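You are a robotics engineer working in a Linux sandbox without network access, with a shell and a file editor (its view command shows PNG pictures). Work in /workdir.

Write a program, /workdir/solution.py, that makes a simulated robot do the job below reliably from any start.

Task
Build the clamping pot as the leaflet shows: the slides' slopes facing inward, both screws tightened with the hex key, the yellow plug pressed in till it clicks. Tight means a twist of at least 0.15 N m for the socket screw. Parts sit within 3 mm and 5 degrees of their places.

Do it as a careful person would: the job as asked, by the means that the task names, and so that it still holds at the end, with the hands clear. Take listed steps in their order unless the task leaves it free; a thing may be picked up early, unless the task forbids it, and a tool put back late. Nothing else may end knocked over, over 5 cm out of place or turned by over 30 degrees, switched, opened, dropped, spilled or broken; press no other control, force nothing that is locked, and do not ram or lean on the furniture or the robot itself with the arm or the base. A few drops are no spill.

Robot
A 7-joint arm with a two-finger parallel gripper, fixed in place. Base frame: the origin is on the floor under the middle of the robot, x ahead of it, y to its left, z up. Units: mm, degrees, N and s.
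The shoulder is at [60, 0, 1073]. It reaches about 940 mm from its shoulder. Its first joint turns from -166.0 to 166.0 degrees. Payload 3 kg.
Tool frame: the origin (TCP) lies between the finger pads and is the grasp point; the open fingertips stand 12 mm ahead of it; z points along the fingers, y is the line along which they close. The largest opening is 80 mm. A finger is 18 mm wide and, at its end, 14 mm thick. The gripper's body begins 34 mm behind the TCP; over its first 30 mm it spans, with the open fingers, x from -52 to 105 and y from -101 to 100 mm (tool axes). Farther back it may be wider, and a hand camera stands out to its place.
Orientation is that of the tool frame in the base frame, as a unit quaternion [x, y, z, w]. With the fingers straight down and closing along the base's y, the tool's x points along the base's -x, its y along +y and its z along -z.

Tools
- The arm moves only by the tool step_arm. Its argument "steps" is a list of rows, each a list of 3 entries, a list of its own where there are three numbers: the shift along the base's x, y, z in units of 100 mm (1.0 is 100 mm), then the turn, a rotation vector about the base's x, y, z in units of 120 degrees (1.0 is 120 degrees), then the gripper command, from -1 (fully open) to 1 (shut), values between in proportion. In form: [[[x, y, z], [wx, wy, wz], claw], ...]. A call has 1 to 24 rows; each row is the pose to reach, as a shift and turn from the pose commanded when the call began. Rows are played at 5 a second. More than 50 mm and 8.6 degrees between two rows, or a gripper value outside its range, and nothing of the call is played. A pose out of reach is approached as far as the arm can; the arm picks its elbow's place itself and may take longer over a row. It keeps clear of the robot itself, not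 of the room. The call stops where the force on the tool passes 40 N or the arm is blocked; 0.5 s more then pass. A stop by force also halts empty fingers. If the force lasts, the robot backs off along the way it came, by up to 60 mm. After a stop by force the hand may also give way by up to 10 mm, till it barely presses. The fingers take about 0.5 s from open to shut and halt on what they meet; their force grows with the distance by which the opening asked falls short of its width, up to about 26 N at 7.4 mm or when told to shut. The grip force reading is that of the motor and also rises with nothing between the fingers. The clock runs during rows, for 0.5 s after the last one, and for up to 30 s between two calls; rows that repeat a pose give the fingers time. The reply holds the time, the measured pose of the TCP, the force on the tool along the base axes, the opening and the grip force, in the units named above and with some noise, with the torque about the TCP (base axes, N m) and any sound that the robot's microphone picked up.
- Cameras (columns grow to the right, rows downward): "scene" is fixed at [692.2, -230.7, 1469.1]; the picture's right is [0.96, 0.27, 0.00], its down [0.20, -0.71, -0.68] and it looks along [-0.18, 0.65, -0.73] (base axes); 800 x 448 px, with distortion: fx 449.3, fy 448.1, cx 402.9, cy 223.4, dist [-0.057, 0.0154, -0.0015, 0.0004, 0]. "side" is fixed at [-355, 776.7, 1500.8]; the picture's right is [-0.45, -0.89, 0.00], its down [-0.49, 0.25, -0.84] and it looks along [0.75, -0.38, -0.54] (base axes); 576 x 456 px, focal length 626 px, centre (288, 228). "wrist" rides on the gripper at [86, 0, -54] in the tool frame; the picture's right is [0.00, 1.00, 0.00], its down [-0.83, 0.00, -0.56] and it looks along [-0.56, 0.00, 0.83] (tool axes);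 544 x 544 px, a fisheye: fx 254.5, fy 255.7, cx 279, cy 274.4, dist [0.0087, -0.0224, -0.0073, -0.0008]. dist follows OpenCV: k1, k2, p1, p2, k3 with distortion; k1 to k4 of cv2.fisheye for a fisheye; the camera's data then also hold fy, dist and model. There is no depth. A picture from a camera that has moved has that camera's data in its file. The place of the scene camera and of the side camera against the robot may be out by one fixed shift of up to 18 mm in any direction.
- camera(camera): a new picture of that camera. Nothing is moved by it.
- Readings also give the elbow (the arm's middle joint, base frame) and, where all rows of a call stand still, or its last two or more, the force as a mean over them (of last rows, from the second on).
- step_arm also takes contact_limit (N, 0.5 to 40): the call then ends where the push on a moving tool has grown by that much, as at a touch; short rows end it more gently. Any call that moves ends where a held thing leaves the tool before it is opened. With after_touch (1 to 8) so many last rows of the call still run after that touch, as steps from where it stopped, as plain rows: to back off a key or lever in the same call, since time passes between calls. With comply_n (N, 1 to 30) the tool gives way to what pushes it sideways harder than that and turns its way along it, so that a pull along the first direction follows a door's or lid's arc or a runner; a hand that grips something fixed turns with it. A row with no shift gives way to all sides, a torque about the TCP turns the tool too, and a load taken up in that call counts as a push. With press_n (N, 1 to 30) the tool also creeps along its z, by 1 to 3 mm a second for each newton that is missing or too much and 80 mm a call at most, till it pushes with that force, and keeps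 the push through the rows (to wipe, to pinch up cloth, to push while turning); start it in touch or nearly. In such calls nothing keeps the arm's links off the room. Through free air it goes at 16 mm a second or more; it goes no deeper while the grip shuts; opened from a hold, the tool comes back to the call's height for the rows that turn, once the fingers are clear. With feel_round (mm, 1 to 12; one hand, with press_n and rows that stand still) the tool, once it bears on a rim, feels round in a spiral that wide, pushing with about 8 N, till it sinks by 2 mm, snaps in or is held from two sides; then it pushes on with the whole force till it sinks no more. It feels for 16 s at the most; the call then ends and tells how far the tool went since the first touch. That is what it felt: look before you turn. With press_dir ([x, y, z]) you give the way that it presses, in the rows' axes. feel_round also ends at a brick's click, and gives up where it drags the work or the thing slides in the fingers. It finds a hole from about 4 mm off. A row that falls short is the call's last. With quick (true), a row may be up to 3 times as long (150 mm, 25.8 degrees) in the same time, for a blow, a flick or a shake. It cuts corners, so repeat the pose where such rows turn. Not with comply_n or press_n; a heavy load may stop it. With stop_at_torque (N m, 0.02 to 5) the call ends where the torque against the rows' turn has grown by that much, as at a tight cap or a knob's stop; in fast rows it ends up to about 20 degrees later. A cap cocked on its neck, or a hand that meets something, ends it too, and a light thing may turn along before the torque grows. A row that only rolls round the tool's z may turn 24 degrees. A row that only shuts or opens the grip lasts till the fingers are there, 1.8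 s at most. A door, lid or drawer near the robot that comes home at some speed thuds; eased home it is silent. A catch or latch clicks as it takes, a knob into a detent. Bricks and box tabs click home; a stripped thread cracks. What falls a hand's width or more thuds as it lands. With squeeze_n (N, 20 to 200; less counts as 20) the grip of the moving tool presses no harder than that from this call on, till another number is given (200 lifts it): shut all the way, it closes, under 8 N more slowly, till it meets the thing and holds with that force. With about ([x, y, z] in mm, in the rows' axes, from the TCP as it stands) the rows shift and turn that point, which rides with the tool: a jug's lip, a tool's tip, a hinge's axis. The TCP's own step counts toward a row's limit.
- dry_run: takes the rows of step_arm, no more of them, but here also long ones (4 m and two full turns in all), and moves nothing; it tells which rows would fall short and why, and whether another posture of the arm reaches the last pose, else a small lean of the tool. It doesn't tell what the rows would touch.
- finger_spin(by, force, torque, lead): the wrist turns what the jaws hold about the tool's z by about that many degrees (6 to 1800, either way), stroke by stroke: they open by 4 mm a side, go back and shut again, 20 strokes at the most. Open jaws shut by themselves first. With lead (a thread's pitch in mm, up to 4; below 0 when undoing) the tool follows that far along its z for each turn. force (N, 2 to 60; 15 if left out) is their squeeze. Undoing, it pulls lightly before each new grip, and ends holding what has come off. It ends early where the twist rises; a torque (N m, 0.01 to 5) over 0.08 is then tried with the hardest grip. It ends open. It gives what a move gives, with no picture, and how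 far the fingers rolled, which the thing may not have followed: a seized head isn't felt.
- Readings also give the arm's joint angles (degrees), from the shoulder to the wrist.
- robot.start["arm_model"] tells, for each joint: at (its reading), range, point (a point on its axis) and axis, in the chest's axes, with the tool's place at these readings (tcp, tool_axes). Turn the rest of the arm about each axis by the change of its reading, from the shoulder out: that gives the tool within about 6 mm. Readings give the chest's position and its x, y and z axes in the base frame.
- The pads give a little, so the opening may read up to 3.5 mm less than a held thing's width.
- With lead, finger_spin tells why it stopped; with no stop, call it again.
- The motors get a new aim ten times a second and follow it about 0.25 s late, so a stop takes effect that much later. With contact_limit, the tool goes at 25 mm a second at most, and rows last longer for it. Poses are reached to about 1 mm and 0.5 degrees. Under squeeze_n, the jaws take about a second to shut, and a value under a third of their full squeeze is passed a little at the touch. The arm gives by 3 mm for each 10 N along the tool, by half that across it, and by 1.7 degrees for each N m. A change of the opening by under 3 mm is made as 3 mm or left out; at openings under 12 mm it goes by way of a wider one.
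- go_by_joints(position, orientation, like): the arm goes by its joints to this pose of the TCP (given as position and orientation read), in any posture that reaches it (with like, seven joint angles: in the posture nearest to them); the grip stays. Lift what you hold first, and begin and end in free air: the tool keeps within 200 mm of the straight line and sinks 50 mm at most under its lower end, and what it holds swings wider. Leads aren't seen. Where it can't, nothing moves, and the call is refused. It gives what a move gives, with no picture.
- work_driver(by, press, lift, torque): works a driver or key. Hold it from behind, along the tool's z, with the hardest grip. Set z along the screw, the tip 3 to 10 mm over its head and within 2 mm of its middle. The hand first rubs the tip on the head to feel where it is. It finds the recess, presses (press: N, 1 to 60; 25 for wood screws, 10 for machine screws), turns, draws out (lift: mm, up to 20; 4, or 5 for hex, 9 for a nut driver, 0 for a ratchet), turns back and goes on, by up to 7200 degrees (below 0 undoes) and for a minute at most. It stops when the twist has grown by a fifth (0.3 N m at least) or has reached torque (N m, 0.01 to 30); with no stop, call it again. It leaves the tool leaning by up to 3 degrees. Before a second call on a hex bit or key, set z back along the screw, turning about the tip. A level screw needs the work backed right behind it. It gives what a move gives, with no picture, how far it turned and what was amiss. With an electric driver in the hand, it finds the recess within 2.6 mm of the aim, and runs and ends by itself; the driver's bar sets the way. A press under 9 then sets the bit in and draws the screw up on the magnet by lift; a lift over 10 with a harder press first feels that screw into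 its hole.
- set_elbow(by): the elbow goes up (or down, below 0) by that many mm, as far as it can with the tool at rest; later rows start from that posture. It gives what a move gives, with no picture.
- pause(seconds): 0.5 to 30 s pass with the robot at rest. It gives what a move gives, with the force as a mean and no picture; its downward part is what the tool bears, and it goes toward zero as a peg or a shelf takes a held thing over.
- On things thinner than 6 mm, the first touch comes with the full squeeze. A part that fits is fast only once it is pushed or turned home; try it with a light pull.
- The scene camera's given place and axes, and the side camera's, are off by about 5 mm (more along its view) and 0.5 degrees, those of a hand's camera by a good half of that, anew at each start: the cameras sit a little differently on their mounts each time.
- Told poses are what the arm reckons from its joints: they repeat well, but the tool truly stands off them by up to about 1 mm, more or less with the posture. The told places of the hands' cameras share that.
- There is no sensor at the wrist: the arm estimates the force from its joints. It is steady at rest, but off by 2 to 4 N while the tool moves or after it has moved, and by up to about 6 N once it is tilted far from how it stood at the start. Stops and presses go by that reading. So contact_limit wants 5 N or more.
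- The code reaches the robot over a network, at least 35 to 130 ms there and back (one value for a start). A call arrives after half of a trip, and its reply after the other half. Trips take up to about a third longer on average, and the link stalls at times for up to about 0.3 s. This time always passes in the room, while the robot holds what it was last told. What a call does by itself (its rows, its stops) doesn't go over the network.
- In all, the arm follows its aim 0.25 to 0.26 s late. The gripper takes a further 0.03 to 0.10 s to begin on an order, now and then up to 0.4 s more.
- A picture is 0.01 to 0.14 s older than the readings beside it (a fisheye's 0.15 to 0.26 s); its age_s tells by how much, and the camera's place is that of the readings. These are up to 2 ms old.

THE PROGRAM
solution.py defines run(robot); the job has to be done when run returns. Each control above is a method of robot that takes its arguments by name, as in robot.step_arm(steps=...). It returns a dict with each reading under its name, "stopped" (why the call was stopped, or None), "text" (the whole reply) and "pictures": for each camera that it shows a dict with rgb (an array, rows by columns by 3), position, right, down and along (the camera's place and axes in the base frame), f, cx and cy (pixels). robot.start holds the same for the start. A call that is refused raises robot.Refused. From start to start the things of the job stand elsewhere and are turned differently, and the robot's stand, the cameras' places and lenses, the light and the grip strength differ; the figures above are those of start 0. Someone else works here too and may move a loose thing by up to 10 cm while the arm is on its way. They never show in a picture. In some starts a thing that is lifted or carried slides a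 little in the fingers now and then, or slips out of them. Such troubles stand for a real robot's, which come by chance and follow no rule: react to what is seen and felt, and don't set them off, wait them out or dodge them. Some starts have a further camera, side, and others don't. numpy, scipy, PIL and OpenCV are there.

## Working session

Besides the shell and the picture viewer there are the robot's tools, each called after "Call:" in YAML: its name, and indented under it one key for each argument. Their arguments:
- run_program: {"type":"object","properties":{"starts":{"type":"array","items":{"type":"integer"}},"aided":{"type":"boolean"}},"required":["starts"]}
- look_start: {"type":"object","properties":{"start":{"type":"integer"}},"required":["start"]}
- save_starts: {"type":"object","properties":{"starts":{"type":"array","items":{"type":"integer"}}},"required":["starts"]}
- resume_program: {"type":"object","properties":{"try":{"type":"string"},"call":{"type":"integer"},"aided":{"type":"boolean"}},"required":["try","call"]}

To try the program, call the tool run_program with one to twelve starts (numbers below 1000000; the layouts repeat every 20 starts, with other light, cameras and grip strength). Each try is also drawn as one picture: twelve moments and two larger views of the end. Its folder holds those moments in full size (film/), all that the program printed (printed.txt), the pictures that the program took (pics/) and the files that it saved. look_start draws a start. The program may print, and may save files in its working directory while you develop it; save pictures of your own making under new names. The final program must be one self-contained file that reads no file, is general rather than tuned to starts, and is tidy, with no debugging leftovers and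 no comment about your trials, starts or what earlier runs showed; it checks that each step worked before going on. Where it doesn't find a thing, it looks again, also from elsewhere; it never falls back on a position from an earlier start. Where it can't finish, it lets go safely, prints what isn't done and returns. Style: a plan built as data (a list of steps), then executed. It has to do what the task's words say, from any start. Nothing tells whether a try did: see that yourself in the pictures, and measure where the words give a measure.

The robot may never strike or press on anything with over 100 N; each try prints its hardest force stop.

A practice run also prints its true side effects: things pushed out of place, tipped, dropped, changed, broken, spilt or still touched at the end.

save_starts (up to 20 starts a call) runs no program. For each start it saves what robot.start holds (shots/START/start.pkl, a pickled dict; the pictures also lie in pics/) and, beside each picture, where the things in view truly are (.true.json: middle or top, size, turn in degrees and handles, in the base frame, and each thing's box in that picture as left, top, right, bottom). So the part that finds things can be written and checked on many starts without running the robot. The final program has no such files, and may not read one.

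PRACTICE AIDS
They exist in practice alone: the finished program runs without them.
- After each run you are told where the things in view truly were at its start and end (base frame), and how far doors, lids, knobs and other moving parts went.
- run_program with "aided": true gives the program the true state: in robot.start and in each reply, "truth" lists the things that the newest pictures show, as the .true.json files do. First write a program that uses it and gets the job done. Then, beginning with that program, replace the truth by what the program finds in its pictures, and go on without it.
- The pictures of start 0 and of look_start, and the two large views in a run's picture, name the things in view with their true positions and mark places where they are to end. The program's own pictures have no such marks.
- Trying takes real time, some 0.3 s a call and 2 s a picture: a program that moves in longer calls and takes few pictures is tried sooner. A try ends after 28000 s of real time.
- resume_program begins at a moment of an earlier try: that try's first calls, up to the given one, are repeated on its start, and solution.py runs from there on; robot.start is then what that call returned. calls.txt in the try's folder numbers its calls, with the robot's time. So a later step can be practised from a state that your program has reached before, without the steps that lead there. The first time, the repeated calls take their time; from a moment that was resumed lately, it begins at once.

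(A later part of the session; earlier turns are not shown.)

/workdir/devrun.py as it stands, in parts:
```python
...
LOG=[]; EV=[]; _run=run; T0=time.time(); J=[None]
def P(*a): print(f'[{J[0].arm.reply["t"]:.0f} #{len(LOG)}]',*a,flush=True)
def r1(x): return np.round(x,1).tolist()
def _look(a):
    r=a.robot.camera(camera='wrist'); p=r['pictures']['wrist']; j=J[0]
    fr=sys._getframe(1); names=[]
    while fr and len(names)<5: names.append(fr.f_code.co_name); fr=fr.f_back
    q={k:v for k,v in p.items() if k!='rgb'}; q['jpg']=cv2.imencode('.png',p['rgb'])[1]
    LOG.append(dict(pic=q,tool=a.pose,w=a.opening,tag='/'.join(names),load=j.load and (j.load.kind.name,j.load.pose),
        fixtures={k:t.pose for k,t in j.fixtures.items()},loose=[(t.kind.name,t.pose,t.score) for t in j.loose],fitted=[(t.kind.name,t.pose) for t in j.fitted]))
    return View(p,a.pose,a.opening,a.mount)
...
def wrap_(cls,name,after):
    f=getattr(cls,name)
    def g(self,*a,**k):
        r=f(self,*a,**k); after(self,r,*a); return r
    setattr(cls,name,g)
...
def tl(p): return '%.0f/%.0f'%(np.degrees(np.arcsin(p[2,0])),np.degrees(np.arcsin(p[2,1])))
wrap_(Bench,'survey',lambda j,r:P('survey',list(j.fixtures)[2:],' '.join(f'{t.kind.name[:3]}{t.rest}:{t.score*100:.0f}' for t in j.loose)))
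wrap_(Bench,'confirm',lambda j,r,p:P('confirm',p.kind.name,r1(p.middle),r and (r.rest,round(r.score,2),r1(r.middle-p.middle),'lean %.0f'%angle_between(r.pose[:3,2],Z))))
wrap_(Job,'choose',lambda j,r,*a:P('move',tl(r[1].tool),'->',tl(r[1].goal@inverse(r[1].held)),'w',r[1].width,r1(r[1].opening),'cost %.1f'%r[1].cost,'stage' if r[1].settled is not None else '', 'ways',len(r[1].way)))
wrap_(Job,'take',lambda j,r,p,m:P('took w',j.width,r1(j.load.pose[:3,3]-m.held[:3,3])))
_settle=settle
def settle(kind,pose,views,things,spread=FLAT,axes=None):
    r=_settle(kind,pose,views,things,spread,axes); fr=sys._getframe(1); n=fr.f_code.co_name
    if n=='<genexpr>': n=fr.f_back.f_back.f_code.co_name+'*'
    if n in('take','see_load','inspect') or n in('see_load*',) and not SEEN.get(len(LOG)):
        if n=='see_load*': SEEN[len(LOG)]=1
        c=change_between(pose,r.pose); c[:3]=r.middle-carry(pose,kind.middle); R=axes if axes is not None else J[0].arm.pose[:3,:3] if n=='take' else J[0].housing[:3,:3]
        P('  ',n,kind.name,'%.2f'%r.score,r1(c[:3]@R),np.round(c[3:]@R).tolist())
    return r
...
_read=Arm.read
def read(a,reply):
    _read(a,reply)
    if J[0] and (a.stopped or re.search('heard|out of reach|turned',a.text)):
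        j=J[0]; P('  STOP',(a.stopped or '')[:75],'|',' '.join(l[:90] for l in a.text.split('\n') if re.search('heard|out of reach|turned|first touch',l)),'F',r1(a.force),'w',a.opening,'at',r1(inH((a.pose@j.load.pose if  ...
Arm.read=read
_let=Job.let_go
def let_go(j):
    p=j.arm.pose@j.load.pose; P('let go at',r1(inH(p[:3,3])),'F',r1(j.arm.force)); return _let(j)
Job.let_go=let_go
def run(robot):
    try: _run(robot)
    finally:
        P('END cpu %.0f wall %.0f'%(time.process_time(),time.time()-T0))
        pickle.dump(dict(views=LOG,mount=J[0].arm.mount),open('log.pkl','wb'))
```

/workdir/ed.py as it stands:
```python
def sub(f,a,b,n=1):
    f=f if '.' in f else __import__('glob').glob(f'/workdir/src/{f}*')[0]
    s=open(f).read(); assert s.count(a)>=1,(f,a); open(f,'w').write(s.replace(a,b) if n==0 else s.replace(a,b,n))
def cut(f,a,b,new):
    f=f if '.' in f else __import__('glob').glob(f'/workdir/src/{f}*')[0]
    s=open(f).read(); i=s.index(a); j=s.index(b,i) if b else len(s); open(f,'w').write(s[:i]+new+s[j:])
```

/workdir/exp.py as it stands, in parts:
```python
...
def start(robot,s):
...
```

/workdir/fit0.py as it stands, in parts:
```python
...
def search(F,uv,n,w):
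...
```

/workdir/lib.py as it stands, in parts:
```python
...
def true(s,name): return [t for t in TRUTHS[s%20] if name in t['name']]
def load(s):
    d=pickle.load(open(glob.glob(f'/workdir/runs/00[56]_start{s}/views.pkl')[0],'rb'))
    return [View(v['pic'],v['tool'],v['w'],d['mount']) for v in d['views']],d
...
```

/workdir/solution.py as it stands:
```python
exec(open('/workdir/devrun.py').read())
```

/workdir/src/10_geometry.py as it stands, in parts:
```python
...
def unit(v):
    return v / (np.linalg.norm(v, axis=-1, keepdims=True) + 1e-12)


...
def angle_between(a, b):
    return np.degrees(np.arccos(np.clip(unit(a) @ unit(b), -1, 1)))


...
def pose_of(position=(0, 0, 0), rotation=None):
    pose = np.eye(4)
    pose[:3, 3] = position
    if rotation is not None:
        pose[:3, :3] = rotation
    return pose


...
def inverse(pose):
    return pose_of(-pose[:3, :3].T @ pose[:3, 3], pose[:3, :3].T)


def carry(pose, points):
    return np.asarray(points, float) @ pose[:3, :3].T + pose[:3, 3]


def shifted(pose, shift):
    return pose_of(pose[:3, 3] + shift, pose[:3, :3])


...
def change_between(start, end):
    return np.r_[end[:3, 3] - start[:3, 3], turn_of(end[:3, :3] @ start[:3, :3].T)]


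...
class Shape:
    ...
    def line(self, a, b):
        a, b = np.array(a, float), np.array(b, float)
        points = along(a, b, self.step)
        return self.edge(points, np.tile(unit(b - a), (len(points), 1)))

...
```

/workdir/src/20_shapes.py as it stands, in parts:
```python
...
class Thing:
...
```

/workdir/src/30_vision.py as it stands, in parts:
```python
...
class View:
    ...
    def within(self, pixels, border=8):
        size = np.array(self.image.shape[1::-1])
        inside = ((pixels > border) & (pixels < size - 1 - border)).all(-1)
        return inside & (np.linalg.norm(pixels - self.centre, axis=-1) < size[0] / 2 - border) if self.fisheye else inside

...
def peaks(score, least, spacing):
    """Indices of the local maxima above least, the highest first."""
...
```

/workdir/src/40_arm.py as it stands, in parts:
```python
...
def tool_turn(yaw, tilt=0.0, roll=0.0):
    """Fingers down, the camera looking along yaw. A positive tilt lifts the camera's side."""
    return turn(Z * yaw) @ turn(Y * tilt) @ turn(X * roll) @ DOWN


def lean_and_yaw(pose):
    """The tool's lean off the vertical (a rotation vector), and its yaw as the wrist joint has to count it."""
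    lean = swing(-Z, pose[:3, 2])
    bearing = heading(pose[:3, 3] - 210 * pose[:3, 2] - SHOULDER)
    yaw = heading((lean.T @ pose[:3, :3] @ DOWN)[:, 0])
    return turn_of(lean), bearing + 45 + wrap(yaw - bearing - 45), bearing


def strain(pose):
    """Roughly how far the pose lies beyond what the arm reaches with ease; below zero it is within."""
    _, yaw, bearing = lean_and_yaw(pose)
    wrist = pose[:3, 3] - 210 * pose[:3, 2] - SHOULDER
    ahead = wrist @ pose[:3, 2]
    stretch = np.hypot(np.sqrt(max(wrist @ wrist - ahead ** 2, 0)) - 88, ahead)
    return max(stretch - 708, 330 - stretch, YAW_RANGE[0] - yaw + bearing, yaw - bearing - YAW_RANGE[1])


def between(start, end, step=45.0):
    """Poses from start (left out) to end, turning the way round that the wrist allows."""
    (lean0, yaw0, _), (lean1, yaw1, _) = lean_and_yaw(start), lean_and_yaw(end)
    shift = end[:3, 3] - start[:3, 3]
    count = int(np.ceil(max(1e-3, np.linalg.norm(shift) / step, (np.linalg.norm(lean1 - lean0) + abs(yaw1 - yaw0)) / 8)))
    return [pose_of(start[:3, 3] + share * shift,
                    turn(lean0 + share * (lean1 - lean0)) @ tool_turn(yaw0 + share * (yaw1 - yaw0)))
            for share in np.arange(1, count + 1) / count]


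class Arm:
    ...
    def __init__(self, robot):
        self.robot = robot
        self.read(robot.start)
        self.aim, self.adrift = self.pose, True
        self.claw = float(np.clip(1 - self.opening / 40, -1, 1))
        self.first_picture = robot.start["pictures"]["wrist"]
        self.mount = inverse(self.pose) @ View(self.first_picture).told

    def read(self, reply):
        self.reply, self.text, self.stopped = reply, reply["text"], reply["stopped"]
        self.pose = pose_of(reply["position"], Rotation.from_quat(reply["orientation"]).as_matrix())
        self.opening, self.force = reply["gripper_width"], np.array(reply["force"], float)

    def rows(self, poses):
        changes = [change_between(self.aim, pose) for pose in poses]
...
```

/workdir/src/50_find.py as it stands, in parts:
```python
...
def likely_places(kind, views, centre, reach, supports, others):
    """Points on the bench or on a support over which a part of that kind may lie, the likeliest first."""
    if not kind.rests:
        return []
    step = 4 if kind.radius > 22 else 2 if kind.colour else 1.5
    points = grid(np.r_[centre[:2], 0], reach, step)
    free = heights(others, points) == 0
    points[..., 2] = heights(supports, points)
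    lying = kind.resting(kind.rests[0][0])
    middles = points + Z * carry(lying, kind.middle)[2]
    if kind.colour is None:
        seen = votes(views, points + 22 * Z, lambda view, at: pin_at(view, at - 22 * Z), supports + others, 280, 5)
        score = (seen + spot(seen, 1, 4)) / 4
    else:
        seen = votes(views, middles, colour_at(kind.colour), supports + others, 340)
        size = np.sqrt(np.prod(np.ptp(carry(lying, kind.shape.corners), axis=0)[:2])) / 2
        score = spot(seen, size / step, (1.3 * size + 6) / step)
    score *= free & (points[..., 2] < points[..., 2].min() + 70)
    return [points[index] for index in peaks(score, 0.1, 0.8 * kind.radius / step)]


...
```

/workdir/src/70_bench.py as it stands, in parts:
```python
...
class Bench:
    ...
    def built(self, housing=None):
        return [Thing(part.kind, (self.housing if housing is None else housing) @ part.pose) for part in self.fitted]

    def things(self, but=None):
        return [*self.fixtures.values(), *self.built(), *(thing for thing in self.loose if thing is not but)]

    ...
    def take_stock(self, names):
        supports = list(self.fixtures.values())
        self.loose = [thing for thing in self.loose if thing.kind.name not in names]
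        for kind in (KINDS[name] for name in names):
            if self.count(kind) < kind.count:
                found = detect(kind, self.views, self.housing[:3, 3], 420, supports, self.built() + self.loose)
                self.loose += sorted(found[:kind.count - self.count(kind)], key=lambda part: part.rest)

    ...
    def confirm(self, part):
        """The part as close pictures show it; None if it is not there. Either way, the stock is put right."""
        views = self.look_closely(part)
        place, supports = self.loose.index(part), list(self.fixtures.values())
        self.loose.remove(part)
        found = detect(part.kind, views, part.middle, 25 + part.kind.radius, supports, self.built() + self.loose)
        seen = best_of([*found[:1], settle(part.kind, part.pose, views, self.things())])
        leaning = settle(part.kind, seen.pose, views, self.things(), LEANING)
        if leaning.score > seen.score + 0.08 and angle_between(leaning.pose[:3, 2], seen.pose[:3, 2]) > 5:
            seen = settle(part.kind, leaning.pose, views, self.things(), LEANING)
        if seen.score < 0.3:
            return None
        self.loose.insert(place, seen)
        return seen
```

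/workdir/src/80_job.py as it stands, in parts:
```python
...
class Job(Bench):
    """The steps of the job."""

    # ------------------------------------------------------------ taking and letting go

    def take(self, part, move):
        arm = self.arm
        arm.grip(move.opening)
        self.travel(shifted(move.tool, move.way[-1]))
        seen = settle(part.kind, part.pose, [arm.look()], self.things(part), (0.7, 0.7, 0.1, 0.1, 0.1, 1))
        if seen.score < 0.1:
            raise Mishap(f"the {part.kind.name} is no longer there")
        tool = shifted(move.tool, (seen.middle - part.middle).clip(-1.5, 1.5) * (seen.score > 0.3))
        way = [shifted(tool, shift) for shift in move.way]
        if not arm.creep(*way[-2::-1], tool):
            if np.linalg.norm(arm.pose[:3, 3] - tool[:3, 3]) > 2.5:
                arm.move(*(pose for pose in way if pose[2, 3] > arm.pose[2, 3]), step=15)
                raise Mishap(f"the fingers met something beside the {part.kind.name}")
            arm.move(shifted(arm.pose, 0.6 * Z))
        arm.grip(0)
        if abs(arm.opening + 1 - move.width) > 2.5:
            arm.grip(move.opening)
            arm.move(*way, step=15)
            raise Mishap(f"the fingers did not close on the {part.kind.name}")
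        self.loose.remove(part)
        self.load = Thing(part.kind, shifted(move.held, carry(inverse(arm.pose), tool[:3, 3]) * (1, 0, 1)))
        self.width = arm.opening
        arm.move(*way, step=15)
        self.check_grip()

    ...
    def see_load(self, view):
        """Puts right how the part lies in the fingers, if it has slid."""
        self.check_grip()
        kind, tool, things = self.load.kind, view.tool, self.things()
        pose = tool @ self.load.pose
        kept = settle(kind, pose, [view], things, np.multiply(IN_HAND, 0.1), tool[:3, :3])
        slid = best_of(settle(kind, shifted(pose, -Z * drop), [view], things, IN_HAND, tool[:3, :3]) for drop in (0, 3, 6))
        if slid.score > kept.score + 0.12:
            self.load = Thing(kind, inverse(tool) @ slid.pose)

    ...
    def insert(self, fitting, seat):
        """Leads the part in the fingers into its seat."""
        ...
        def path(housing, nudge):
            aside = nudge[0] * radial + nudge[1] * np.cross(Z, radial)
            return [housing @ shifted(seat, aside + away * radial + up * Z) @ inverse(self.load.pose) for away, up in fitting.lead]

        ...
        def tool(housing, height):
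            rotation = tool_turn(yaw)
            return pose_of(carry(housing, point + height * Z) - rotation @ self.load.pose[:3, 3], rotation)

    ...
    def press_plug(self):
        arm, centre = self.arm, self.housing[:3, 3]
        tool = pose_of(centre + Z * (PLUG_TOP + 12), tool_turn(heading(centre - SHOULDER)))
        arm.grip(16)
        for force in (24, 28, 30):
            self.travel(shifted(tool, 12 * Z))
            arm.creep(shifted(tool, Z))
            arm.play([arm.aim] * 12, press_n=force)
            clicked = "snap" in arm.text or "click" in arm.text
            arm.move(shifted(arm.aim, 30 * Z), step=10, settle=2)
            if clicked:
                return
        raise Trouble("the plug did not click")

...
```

View /workdir/runs/018_start54/film.png

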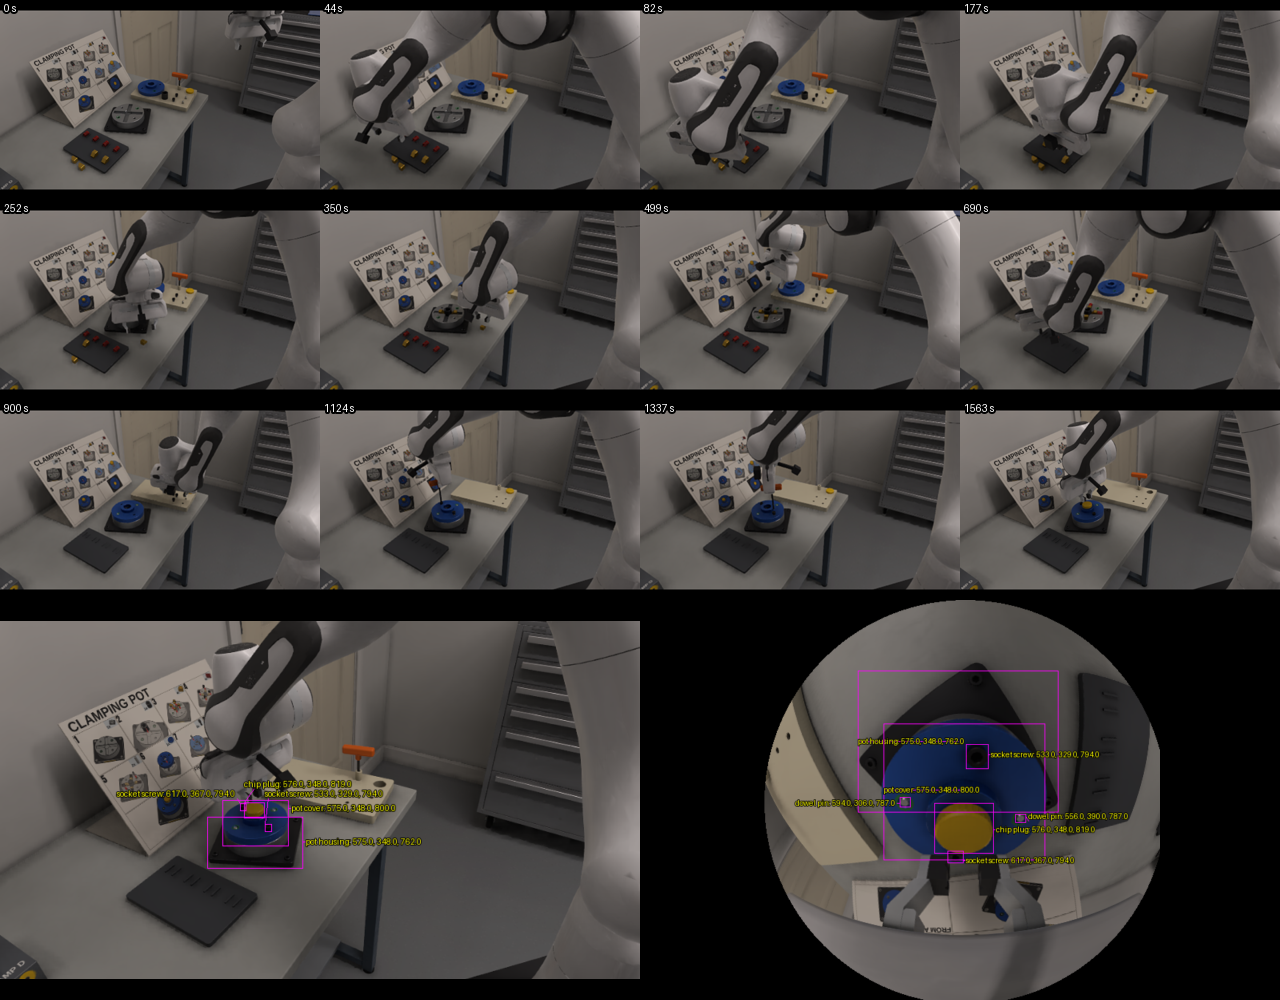

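```bash
cd /workdir && cut -c1-170 runs/018_start54/printed.txt | grep -v "out of reach.*row 1 F" | sed -n '128,185p'; head -5 runs/018_start54/calls.txt; ls runs/018_start54; du -sh runs; df -h . | tail -1; nproc; free -g
```

```text
[816 #143]    see_pot 0.83 [0.0, 0.1, -0.4, 0.0, -0.0, -0.1]
[820 #143]   STOP stopped in row 9: the force on the tool changed by as much as was asked; th |  F [0.6, -1.3, 2.6] w 7.0 at [32.5, 31.9, 29.0]
[822 #143]   STOP stopped in row 4: it sank and bears again, or is held from two sides; the c | the tool went since the first touch: [-0.4, -0.2, -10.0] F [1.6, -1.1, 2.4
[822 #143] let go at [32.5, 32.5, 19.0] F [1.6, -1.1, 2.4]
[839 #146]    see_pot 0.85 [0.2, 0.2, -0.1, 0.1, -0.0, 0.0]
[839 #146]    inspect pin 0.63 [-0.1, -0.1, 0.8] [-1.0, 0.0, 0.0]
Done: put the pins into the green holes.
[849 #149] confirm cover [755.7, 207.5, 781.0] (0, np.float64(0.74), [0.0, 0.2, -0.1], 'lean 0')
[849 #149] move -0/0 -> 0/0 w 54 66.0 cost 0.6  ways 1
[854 #150]    take cover 0.80 [0.1, -0.0, -0.1] [0.0, -0.0, 0.0]
[861 #150] took w 52.1 [0.4, 0.0, 0.0]
[865 #151]    see_load cover 0.62 [0.0, 0.1, -0.2] [0.0, -0.0, 0.0]
[865 #151]    see_load* cover 0.66 [0.1, 0.2, -0.2] [0.0, -0.0, 0.0]
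[865 #151]    see_pot 0.93 [-0.0, -0.0, 0.0, -0.0, -0.0, 0.0]
[870 #151] let go at [-0.5, 0.0, 0.6] F [2.0, -1.7, -0.6]
[886 #154]    see_pot 0.74 [0.1, 0.1, 0.3, 0.2, -0.0, -0.0]
[886 #154]    inspect cover 0.73 [-0.0, 0.0, 0.1] [0.0, -0.0, 0.0]
Done: put the cover on the pins.
[897 #156] confirm screw [659.9, 110.0, 762.8] (0, np.float64(0.68), [0.2, -0.1, 0.6], 'lean 1')
[897 #156] move -11/-0 -> -10/-0 w 13 25.0 cost 0.7  ways 1
[907 #157]    take screw 0.68 [-0.1, -0.0, 0.0] [-0.0, -0.0, -0.0]
[915 #157] took w 11.8 [0.4, 0.0, -0.3]
[918 #158]    see_load screw 0.28 [0.0, 0.0, 0.1] [0.0, 0.0, -0.0]
[918 #158]    see_load* screw 0.86 [-0.5, 0.7, 0.2] [-2.0, -2.0, 0.0]
[918 #158]    see_pot 0.73 [-0.1, -0.5, 0.8, 0.2, -0.0, 0.3]
[922 #158] let go at [32.5, -32.5, 2.9] F [2.8, -0.1, 1.6]
[935 #161]    see_pot 0.73 [0.1, -0.2, 0.7, 0.2, -0.1, -0.1]
[935 #161]    inspect screw 0.67 [0.1, -0.1, 0.5] [-1.0, -0.0, -2.0]
[945 #164] confirm screw [628.9, 135.2, 762.6] (0, np.float64(0.7), [0.6, -0.1, 0.7], 'lean 1')
[945 #164] move -0/-1 -> 0/-0 w 13 25.0 cost 0.5  ways 1
[951 #165]    take screw 0.68 [-0.2, -0.1, 0.0] [-0.0, 0.0, -0.0]
[959 #165] took w 12.2 [0.5, 0.0, -0.4]
[961 #166]    see_load screw 0.28 [0.0, 0.0, 0.0] [0.0, -0.0, 0.0]
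[961 #166]    see_load* screw 0.67 [1.2, 0.5, -0.9] [-1.0, -3.0, 0.0]
[961 #166]    see_pot 0.74 [-0.2, 0.2, 0.4, 0.0, 0.0, 0.2]
[966 #166] let go at [-31.9, 32.5, 3.8] F [2.7, -3.0, 2.8]
[978 #169]    see_pot 0.75 [0.0, 0.1, 0.6, 0.2, 0.0, -0.2]
[978 #169]    inspect screw 0.50 [-0.4, -0.0, 0.4] [-1.0, 1.0, 1.0]
Done: put the screws into their holes.
[986 #172] confirm key [714.0, 77.7, 837.2] (0, np.float64(0.63), [0.6, 0.2, -0.3], 'lean 0')
[986 #172] move 0/0 -> 0/0 w 18.5 40 cost 0.0  ways 1
[992 #173]    take key 0.48 [-0.2, -0.2, -0.0] [-0.0, -0.0, 0.0]
[1002 #173] took w 17.5 [0.2, 0.0, -0.6]
[1005 #174]    key_over 0.49 [-0.8, 0.0, 0.2, -0.4, 0.3, -0.0]
[1005 #174]    see_pot 0.86 [0.1, -0.6, 0.3, 0.0, -0.0, 0.1]
[1061 #174]   STOP  | turned: 624.0 F [1.9, -1.5, 1.1] w 17.5 at [30.9, -33.3, 30.9]
[1068 #175]    key_over 0.46 [0.0, -0.2, 0.1, -0.5, -0.0, -0.0]
[1068 #175]    see_pot 0.85 [0.2, -0.7, 0.2, 0.0, -0.1, -0.0]
[1124 #175]   STOP  | turned: 271.0 F [3.2, -1.2, 0.5] w 17.5 at [31.2, -33.3, 29.4]
[1131 #176]    key_over 0.47 [0.3, -0.4, 0.1, -0.2, -0.2, 0.0]
[1131 #176]    see_pot 0.85 [0.0, -0.7, 0.2, 0.1, -0.1, 0.1]
[1204 #176]   STOP  | turned: 71.0 F [1.2, -0.9, 0.7] w 17.5 at [31.7, -34.1, 28.2]
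[1211 #177]    key_over 0.50 [0.1, -0.3, 0.1, -0.0, -0.1, -0.0]
[1211 #177]    see_pot 0.87 [0.2, -0.4, 0.3, 0.0, -0.1, 0.1]
[1259 #177]   STOP the twist has grown | turned: 239.0 F [1.0, -1.3, 3.2] w 17.5 at [32.2, -31.8, 21.3]
[1266 #178]    key_over 0.43 [-0.5, -0.2, 0.1, 0.0, 0.3, -0.0]
[1266 #178]    see_pot 0.82 [0.1, -0.2, 0.3, 0.0, -0.0, 0.1]
[1330 #178]   STOP  | turned: 302.0 F [1.8, -1.0, 3.3] w 17.5 at [-34.4, 32.2, 31.5]
1 3.5 s step_arm
2 3.6 s camera
3 5.3 s step_arm
4 5.4 s camera
5 8.8 s step_arm
calls.txt
film
film.png
log.pkl
pics
printed.txt
solution.py
1.7G	runs
/dev/vda        252G  3.2G   78G   4% /
2
               total        used        free      shared  buff/cache   available
Mem:               3           0           3           0           0           3
Swap:              0           0           0
```

```bash
cd /workdir && ls shots | head -3; python3 -c "
import pickle,json,glob
d=pickle.load(open('shots/0/start.pkl','rb'))
print(d.keys()); m=d['arm_model']
print(m if not isinstance(m,dict) else '\n'.join(f'{k}: {v}' for k,v in m.items()))
f=glob.glob('shots/0/pics/*scene*.true.json')[0]; t=json.load(open(f)); print(str(t)[:900])
"
```

```text
0
1
10
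dict_keys(['stopped', 'text', 't', 'position', 'orientation', 'force', 'moment', 'gripper_width', 'gripper_force', 'joint angles', 'elbow', 'chest position', 'chest axes', 'pictures', 'arm_model'])
at: [69.78, -18.36, 0.97, 137.91, 0.35, 60.46, 70.54]
range: [[-164.0, 164.0], [-99.0, 99.0], [-164.0, 164.0], [6.0, 174.0], [-164.0, 164.0], [-33.0, 179.0], [-209.0, 119.0]]
point: [[60.0, 0.0, 0.0], [60.0, 0.0, 0.0], [25.6, -93.4, 299.9], [51.3, -19.5, 325.9], [175.8, 334.0, 208.3], [175.8, 334.0, 208.3], [205.1, 417.0, 101.3]]
axis: [[0.0, 0.0, 1.0], [-0.9384, 0.3457, 0.0], [-0.1089, -0.2956, 0.9491], [-0.9438, 0.3305, -0.0054], [0.29, 0.8202, -0.4931], [-0.9428, 0.3333, 0.0], [0.0, 0.0, -1.0]]
slides: [False, False, False, False, False, False, False]
tcp: [205.1, 417.0, 1.3]
tool_axes: [[-1.0, 0.0002, 0.0], [0.0002, 1.0, 0.0], [0.0, 0.0, -1.0]]
{'time_s': 0.0, 'things': [{'name': 'pot housing', 'centre': [621.0, 444.0, 762.0], 'size': [170.0, 150.0, 45.0], 'yaw': -44.0, 'tilt': 0, 'foot_top_z': [740.0, 784.0], 'box': [408, 189, 503, 263]}, {'name': 'bronze slide', 'centre': [428.0, 595.0, 760.0], 'size': [22.0, 16.0, 16.0], 'yaw': -149.0, 'tilt': 0, 'foot_top_z': [752.0, 768.0], 'box': [387, 159, 396, 167]}, {'name': 'die spring', 'centre': [387.0, 491.0, 760.0], 'size': [16.0, 16.0, 21.0], 'yaw': 28.0, 'tilt': 90, 'foot_top_z': [752.0, 768.0], 'box': [359, 182, 366, 192]}, {'name': 'bronze slide', 'centre': [385.0, 585.0, 760.0], 'size': [22.0, 16.0, 16.0], 'yaw': -141.0, 'tilt': 0, 'foot_top_z': [752.0, 768.0], 'box': [369, 158, 379, 167]}, {'name': 'die spring', 'centre': [431.0, 515.0, 760.0], 'size': [16.0, 16.0, 21.0], 'yaw': 28.0, 'tilt': 90, 'foot_top_z': [752.0, 768.0], 'box': [379, 178, 387, 189]}, {'name': 'bronze sl
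```

```bash
cd /workdir && cat > /tmp/e.py <<'E'
import sys; sys.path.insert(0,'/workdir')
from ed import *
cut('40','def strain(pose):','def between(','''def strain(pose):
    """Roughly how far the pose lies beyond what the arm reaches with ease; below zero it is within."""
    _, yaw, bearing = lean_and_yaw(pose)
    wrist = pose[:3, 3] - 210 * pose[:3, 2] - SHOULDER
    ahead = wrist @ pose[:3, 2]
    aside = np.sqrt(max(wrist @ wrist - ahead ** 2, 0)) - 88
    stretch = np.hypot(aside, ahead)
    forearm = np.arccos(np.clip((FOREARM ** 2 + stretch ** 2 - UPPER_ARM ** 2) / (2 * FOREARM * stretch), -1, 1))
    bend = np.degrees(np.arctan2(aside, ahead) - forearm) - 12
    return max(stretch - 708, 330 - stretch, 2 * (LEAST_BEND - bend), YAW_RANGE[0] - yaw + bearing, yaw - bearing - YAW_RANGE[1])


''')
sub('40','GIVE =','UPPER_ARM, FOREARM = 326.6, 392.8\nLEAST_BEND = -26.0       # of the wrist\nGIVE =')
sub('40','''        self.robot = robot
''','''        self.robot, self.heard = robot, ""
''')
sub('40','''np.array(reply["force"], float)
''','''np.array(reply["force"], float)
        self.heard += "".join(line for line in self.text.splitlines() if line.startswith("heard"))
''')
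sub('70','''    def things(self, but=None):''','''    def supports(self):
        """The fixtures that parts can lie on, and all else that stands on the bench."""
        supports = [thing for name, thing in self.fixtures.items() if name in ("bench", "housing", "tray", "mat")]
        return supports, [thing for thing in self.things() if thing not in supports]

    def things(self, but=None):''')
sub('70','''        supports = list(self.fixtures.values())
        self.loose = [thing''','''        self.loose = [thing''')
sub('70','420, supports, self.built() + self.loose)','420, *self.supports())')
sub('70','place, supports = self.loose.index(part), list(self.fixtures.values())','place = self.loose.index(part)')
sub('70','25 + part.kind.radius, supports, self.built() + self.loose)','25 + part.kind.radius, *self.supports())')
sub('50','    score *= free & (points[..., 2] < points[..., 2].min() + 70)\n    return [points[index] for index in peaks(score, 0.1,','    return [points[index] for index in peaks(score * free, 0.1,')
cut('80','        if slid.score > kept.score + 0.12:','    def let_go','''        # One picture tells nothing of depth: along the line of sight, take the place that is most nearly under the old one.
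        ray, shift = unit(slid.middle - view.eye), carry(slid.pose @ inverse(pose), tool[:3, 3]) - tool[:3, 3]
        deeper = -ray * (ray * (1, 1, 0.1) @ shift) / (ray * (1, 1, 0.1) @ ray)
        turned = np.linalg.norm(change_between(pose, slid.pose)[3:])
        if slid.score > kept.score + 0.12 and (np.linalg.norm(shift + deeper) > 1.8 or turned > 4 + kind.grain / 3):
            self.load = Thing(kind, inverse(tool) @ shifted(slid.pose, deeper))

''')
sub('80','''    """The steps of the job."""
''','''    """The steps of the job."""

    def __init__(self, robot):
        super().__init__(robot)
        self.width = None       # the opening as the fingers closed on the load
        self.key_home = None
''')
sub('80','''        self.width = arm.opening
''','''        self.width, arm.heard = arm.opening, ""
''')
sub('80','''            clicked = "snap" in arm.text or "click" in arm.text
''','')
sub('80','if clicked:','if "snap" in arm.heard or "click" in arm.heard:')
# dev wrapper
sub('devrun.py','''    LOG.append(dict(pic=q,''','''    TR[:]=r.get('truth') or []
    if j.load and TR:
        t=Thing(j.load.kind,a.pose@j.load.pose); x=tru(t)
        if x: P('  held',t.kind.name,'true-believed(tool)',r1((np.array(x['centre'])-t.middle)@a.pose[:3,:3]),'tilt',x['tilt'],'%.0f'%angle_between(t.pose[:3,2],Z),'w',a.opening)
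    LOG.append(dict(truth=list(TR),pic=q,''')
sub('devrun.py','def _look(a):','''TR=[]
def tru(t):
    c=[x for x in TR if t.kind.name in x['name']]
    return min(c,key=lambda x:np.linalg.norm(x['centre']-t.middle)) if c else None
def _look(a):''')
sub('devrun.py',"wrap_(Job,'take',lambda j,r,p,m:P('took w',j.width,r1(j.load.pose[:3,3]-m.held[:3,3])))","wrap_(Job,'take',lambda j,r,p,m:P('took w',j.width,j.arm.opening,r1(j.load.pose[:3,3]-m.held[:3,3])))\nwrap_(Job,'see_load',lambda j,r,v:P('  load',r1(j.load.pose[:3,3])))")
sub('devrun.py',"    if J[0] and (a.stopped","    if J[0] and sys._getframe(1).f_code.co_name=='raise_elbow': P('  elbow',reply['joint angles'])\n    elif J[0] and (a.stopped")
sub('devrun.py',"if re.search('heard|out of reach|turned|first touch',l))","if re.search('heard|out of reach|turned|first touch|amiss|recess|slip',l))")
sub('devrun.py',"    _read(a,reply)\n","    _read(a,reply)\n    if 'turned' in a.text: open('driver.txt','a').write(a.text+'\\n----\\n')\n")
sub('devrun.py',"r1(r.middle-p.middle),'lean %.0f'%angle_between(r.pose[:3,2],Z))))","r1(r.middle-p.middle),'lean %.0f'%angle_between(r.pose[:3,2],Z),tru(r) and r1(tru(r)['centre']-r.middle))))")
sub('devrun.py',"round(r.score,2)","'%.2f'%r.score")
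sub('devrun.py',"lambda j,r:P('survey'","lambda j,r:P('survey'")
sub('devrun.py',"def run(robot):","PLAN[0]=(PLAN[0][0],Job.survey)\ndef run(robot):")
E
python3 /tmp/e.py && python3 -c "
exec(open('/workdir/devrun.py').read())
print(strain(pose_of((205,417,1074),DOWN)), strain(pose_of((433,320,752),tool_turn(40+180,30))), strain(pose_of((433,320,752),tool_turn(40,-30))),strain(pose_of((433,320,752),tool_turn(40,30))))
"; (for i in $(seq 1 60); do sleep 60; top -b -n1 | head -14 | tail -12 >> /tmp/top.log; done >/dev/null 2>&1 &)
```

```text
-34.17367868162434 15.45833049643818 15.45833049643818 -104.48371755628241
```

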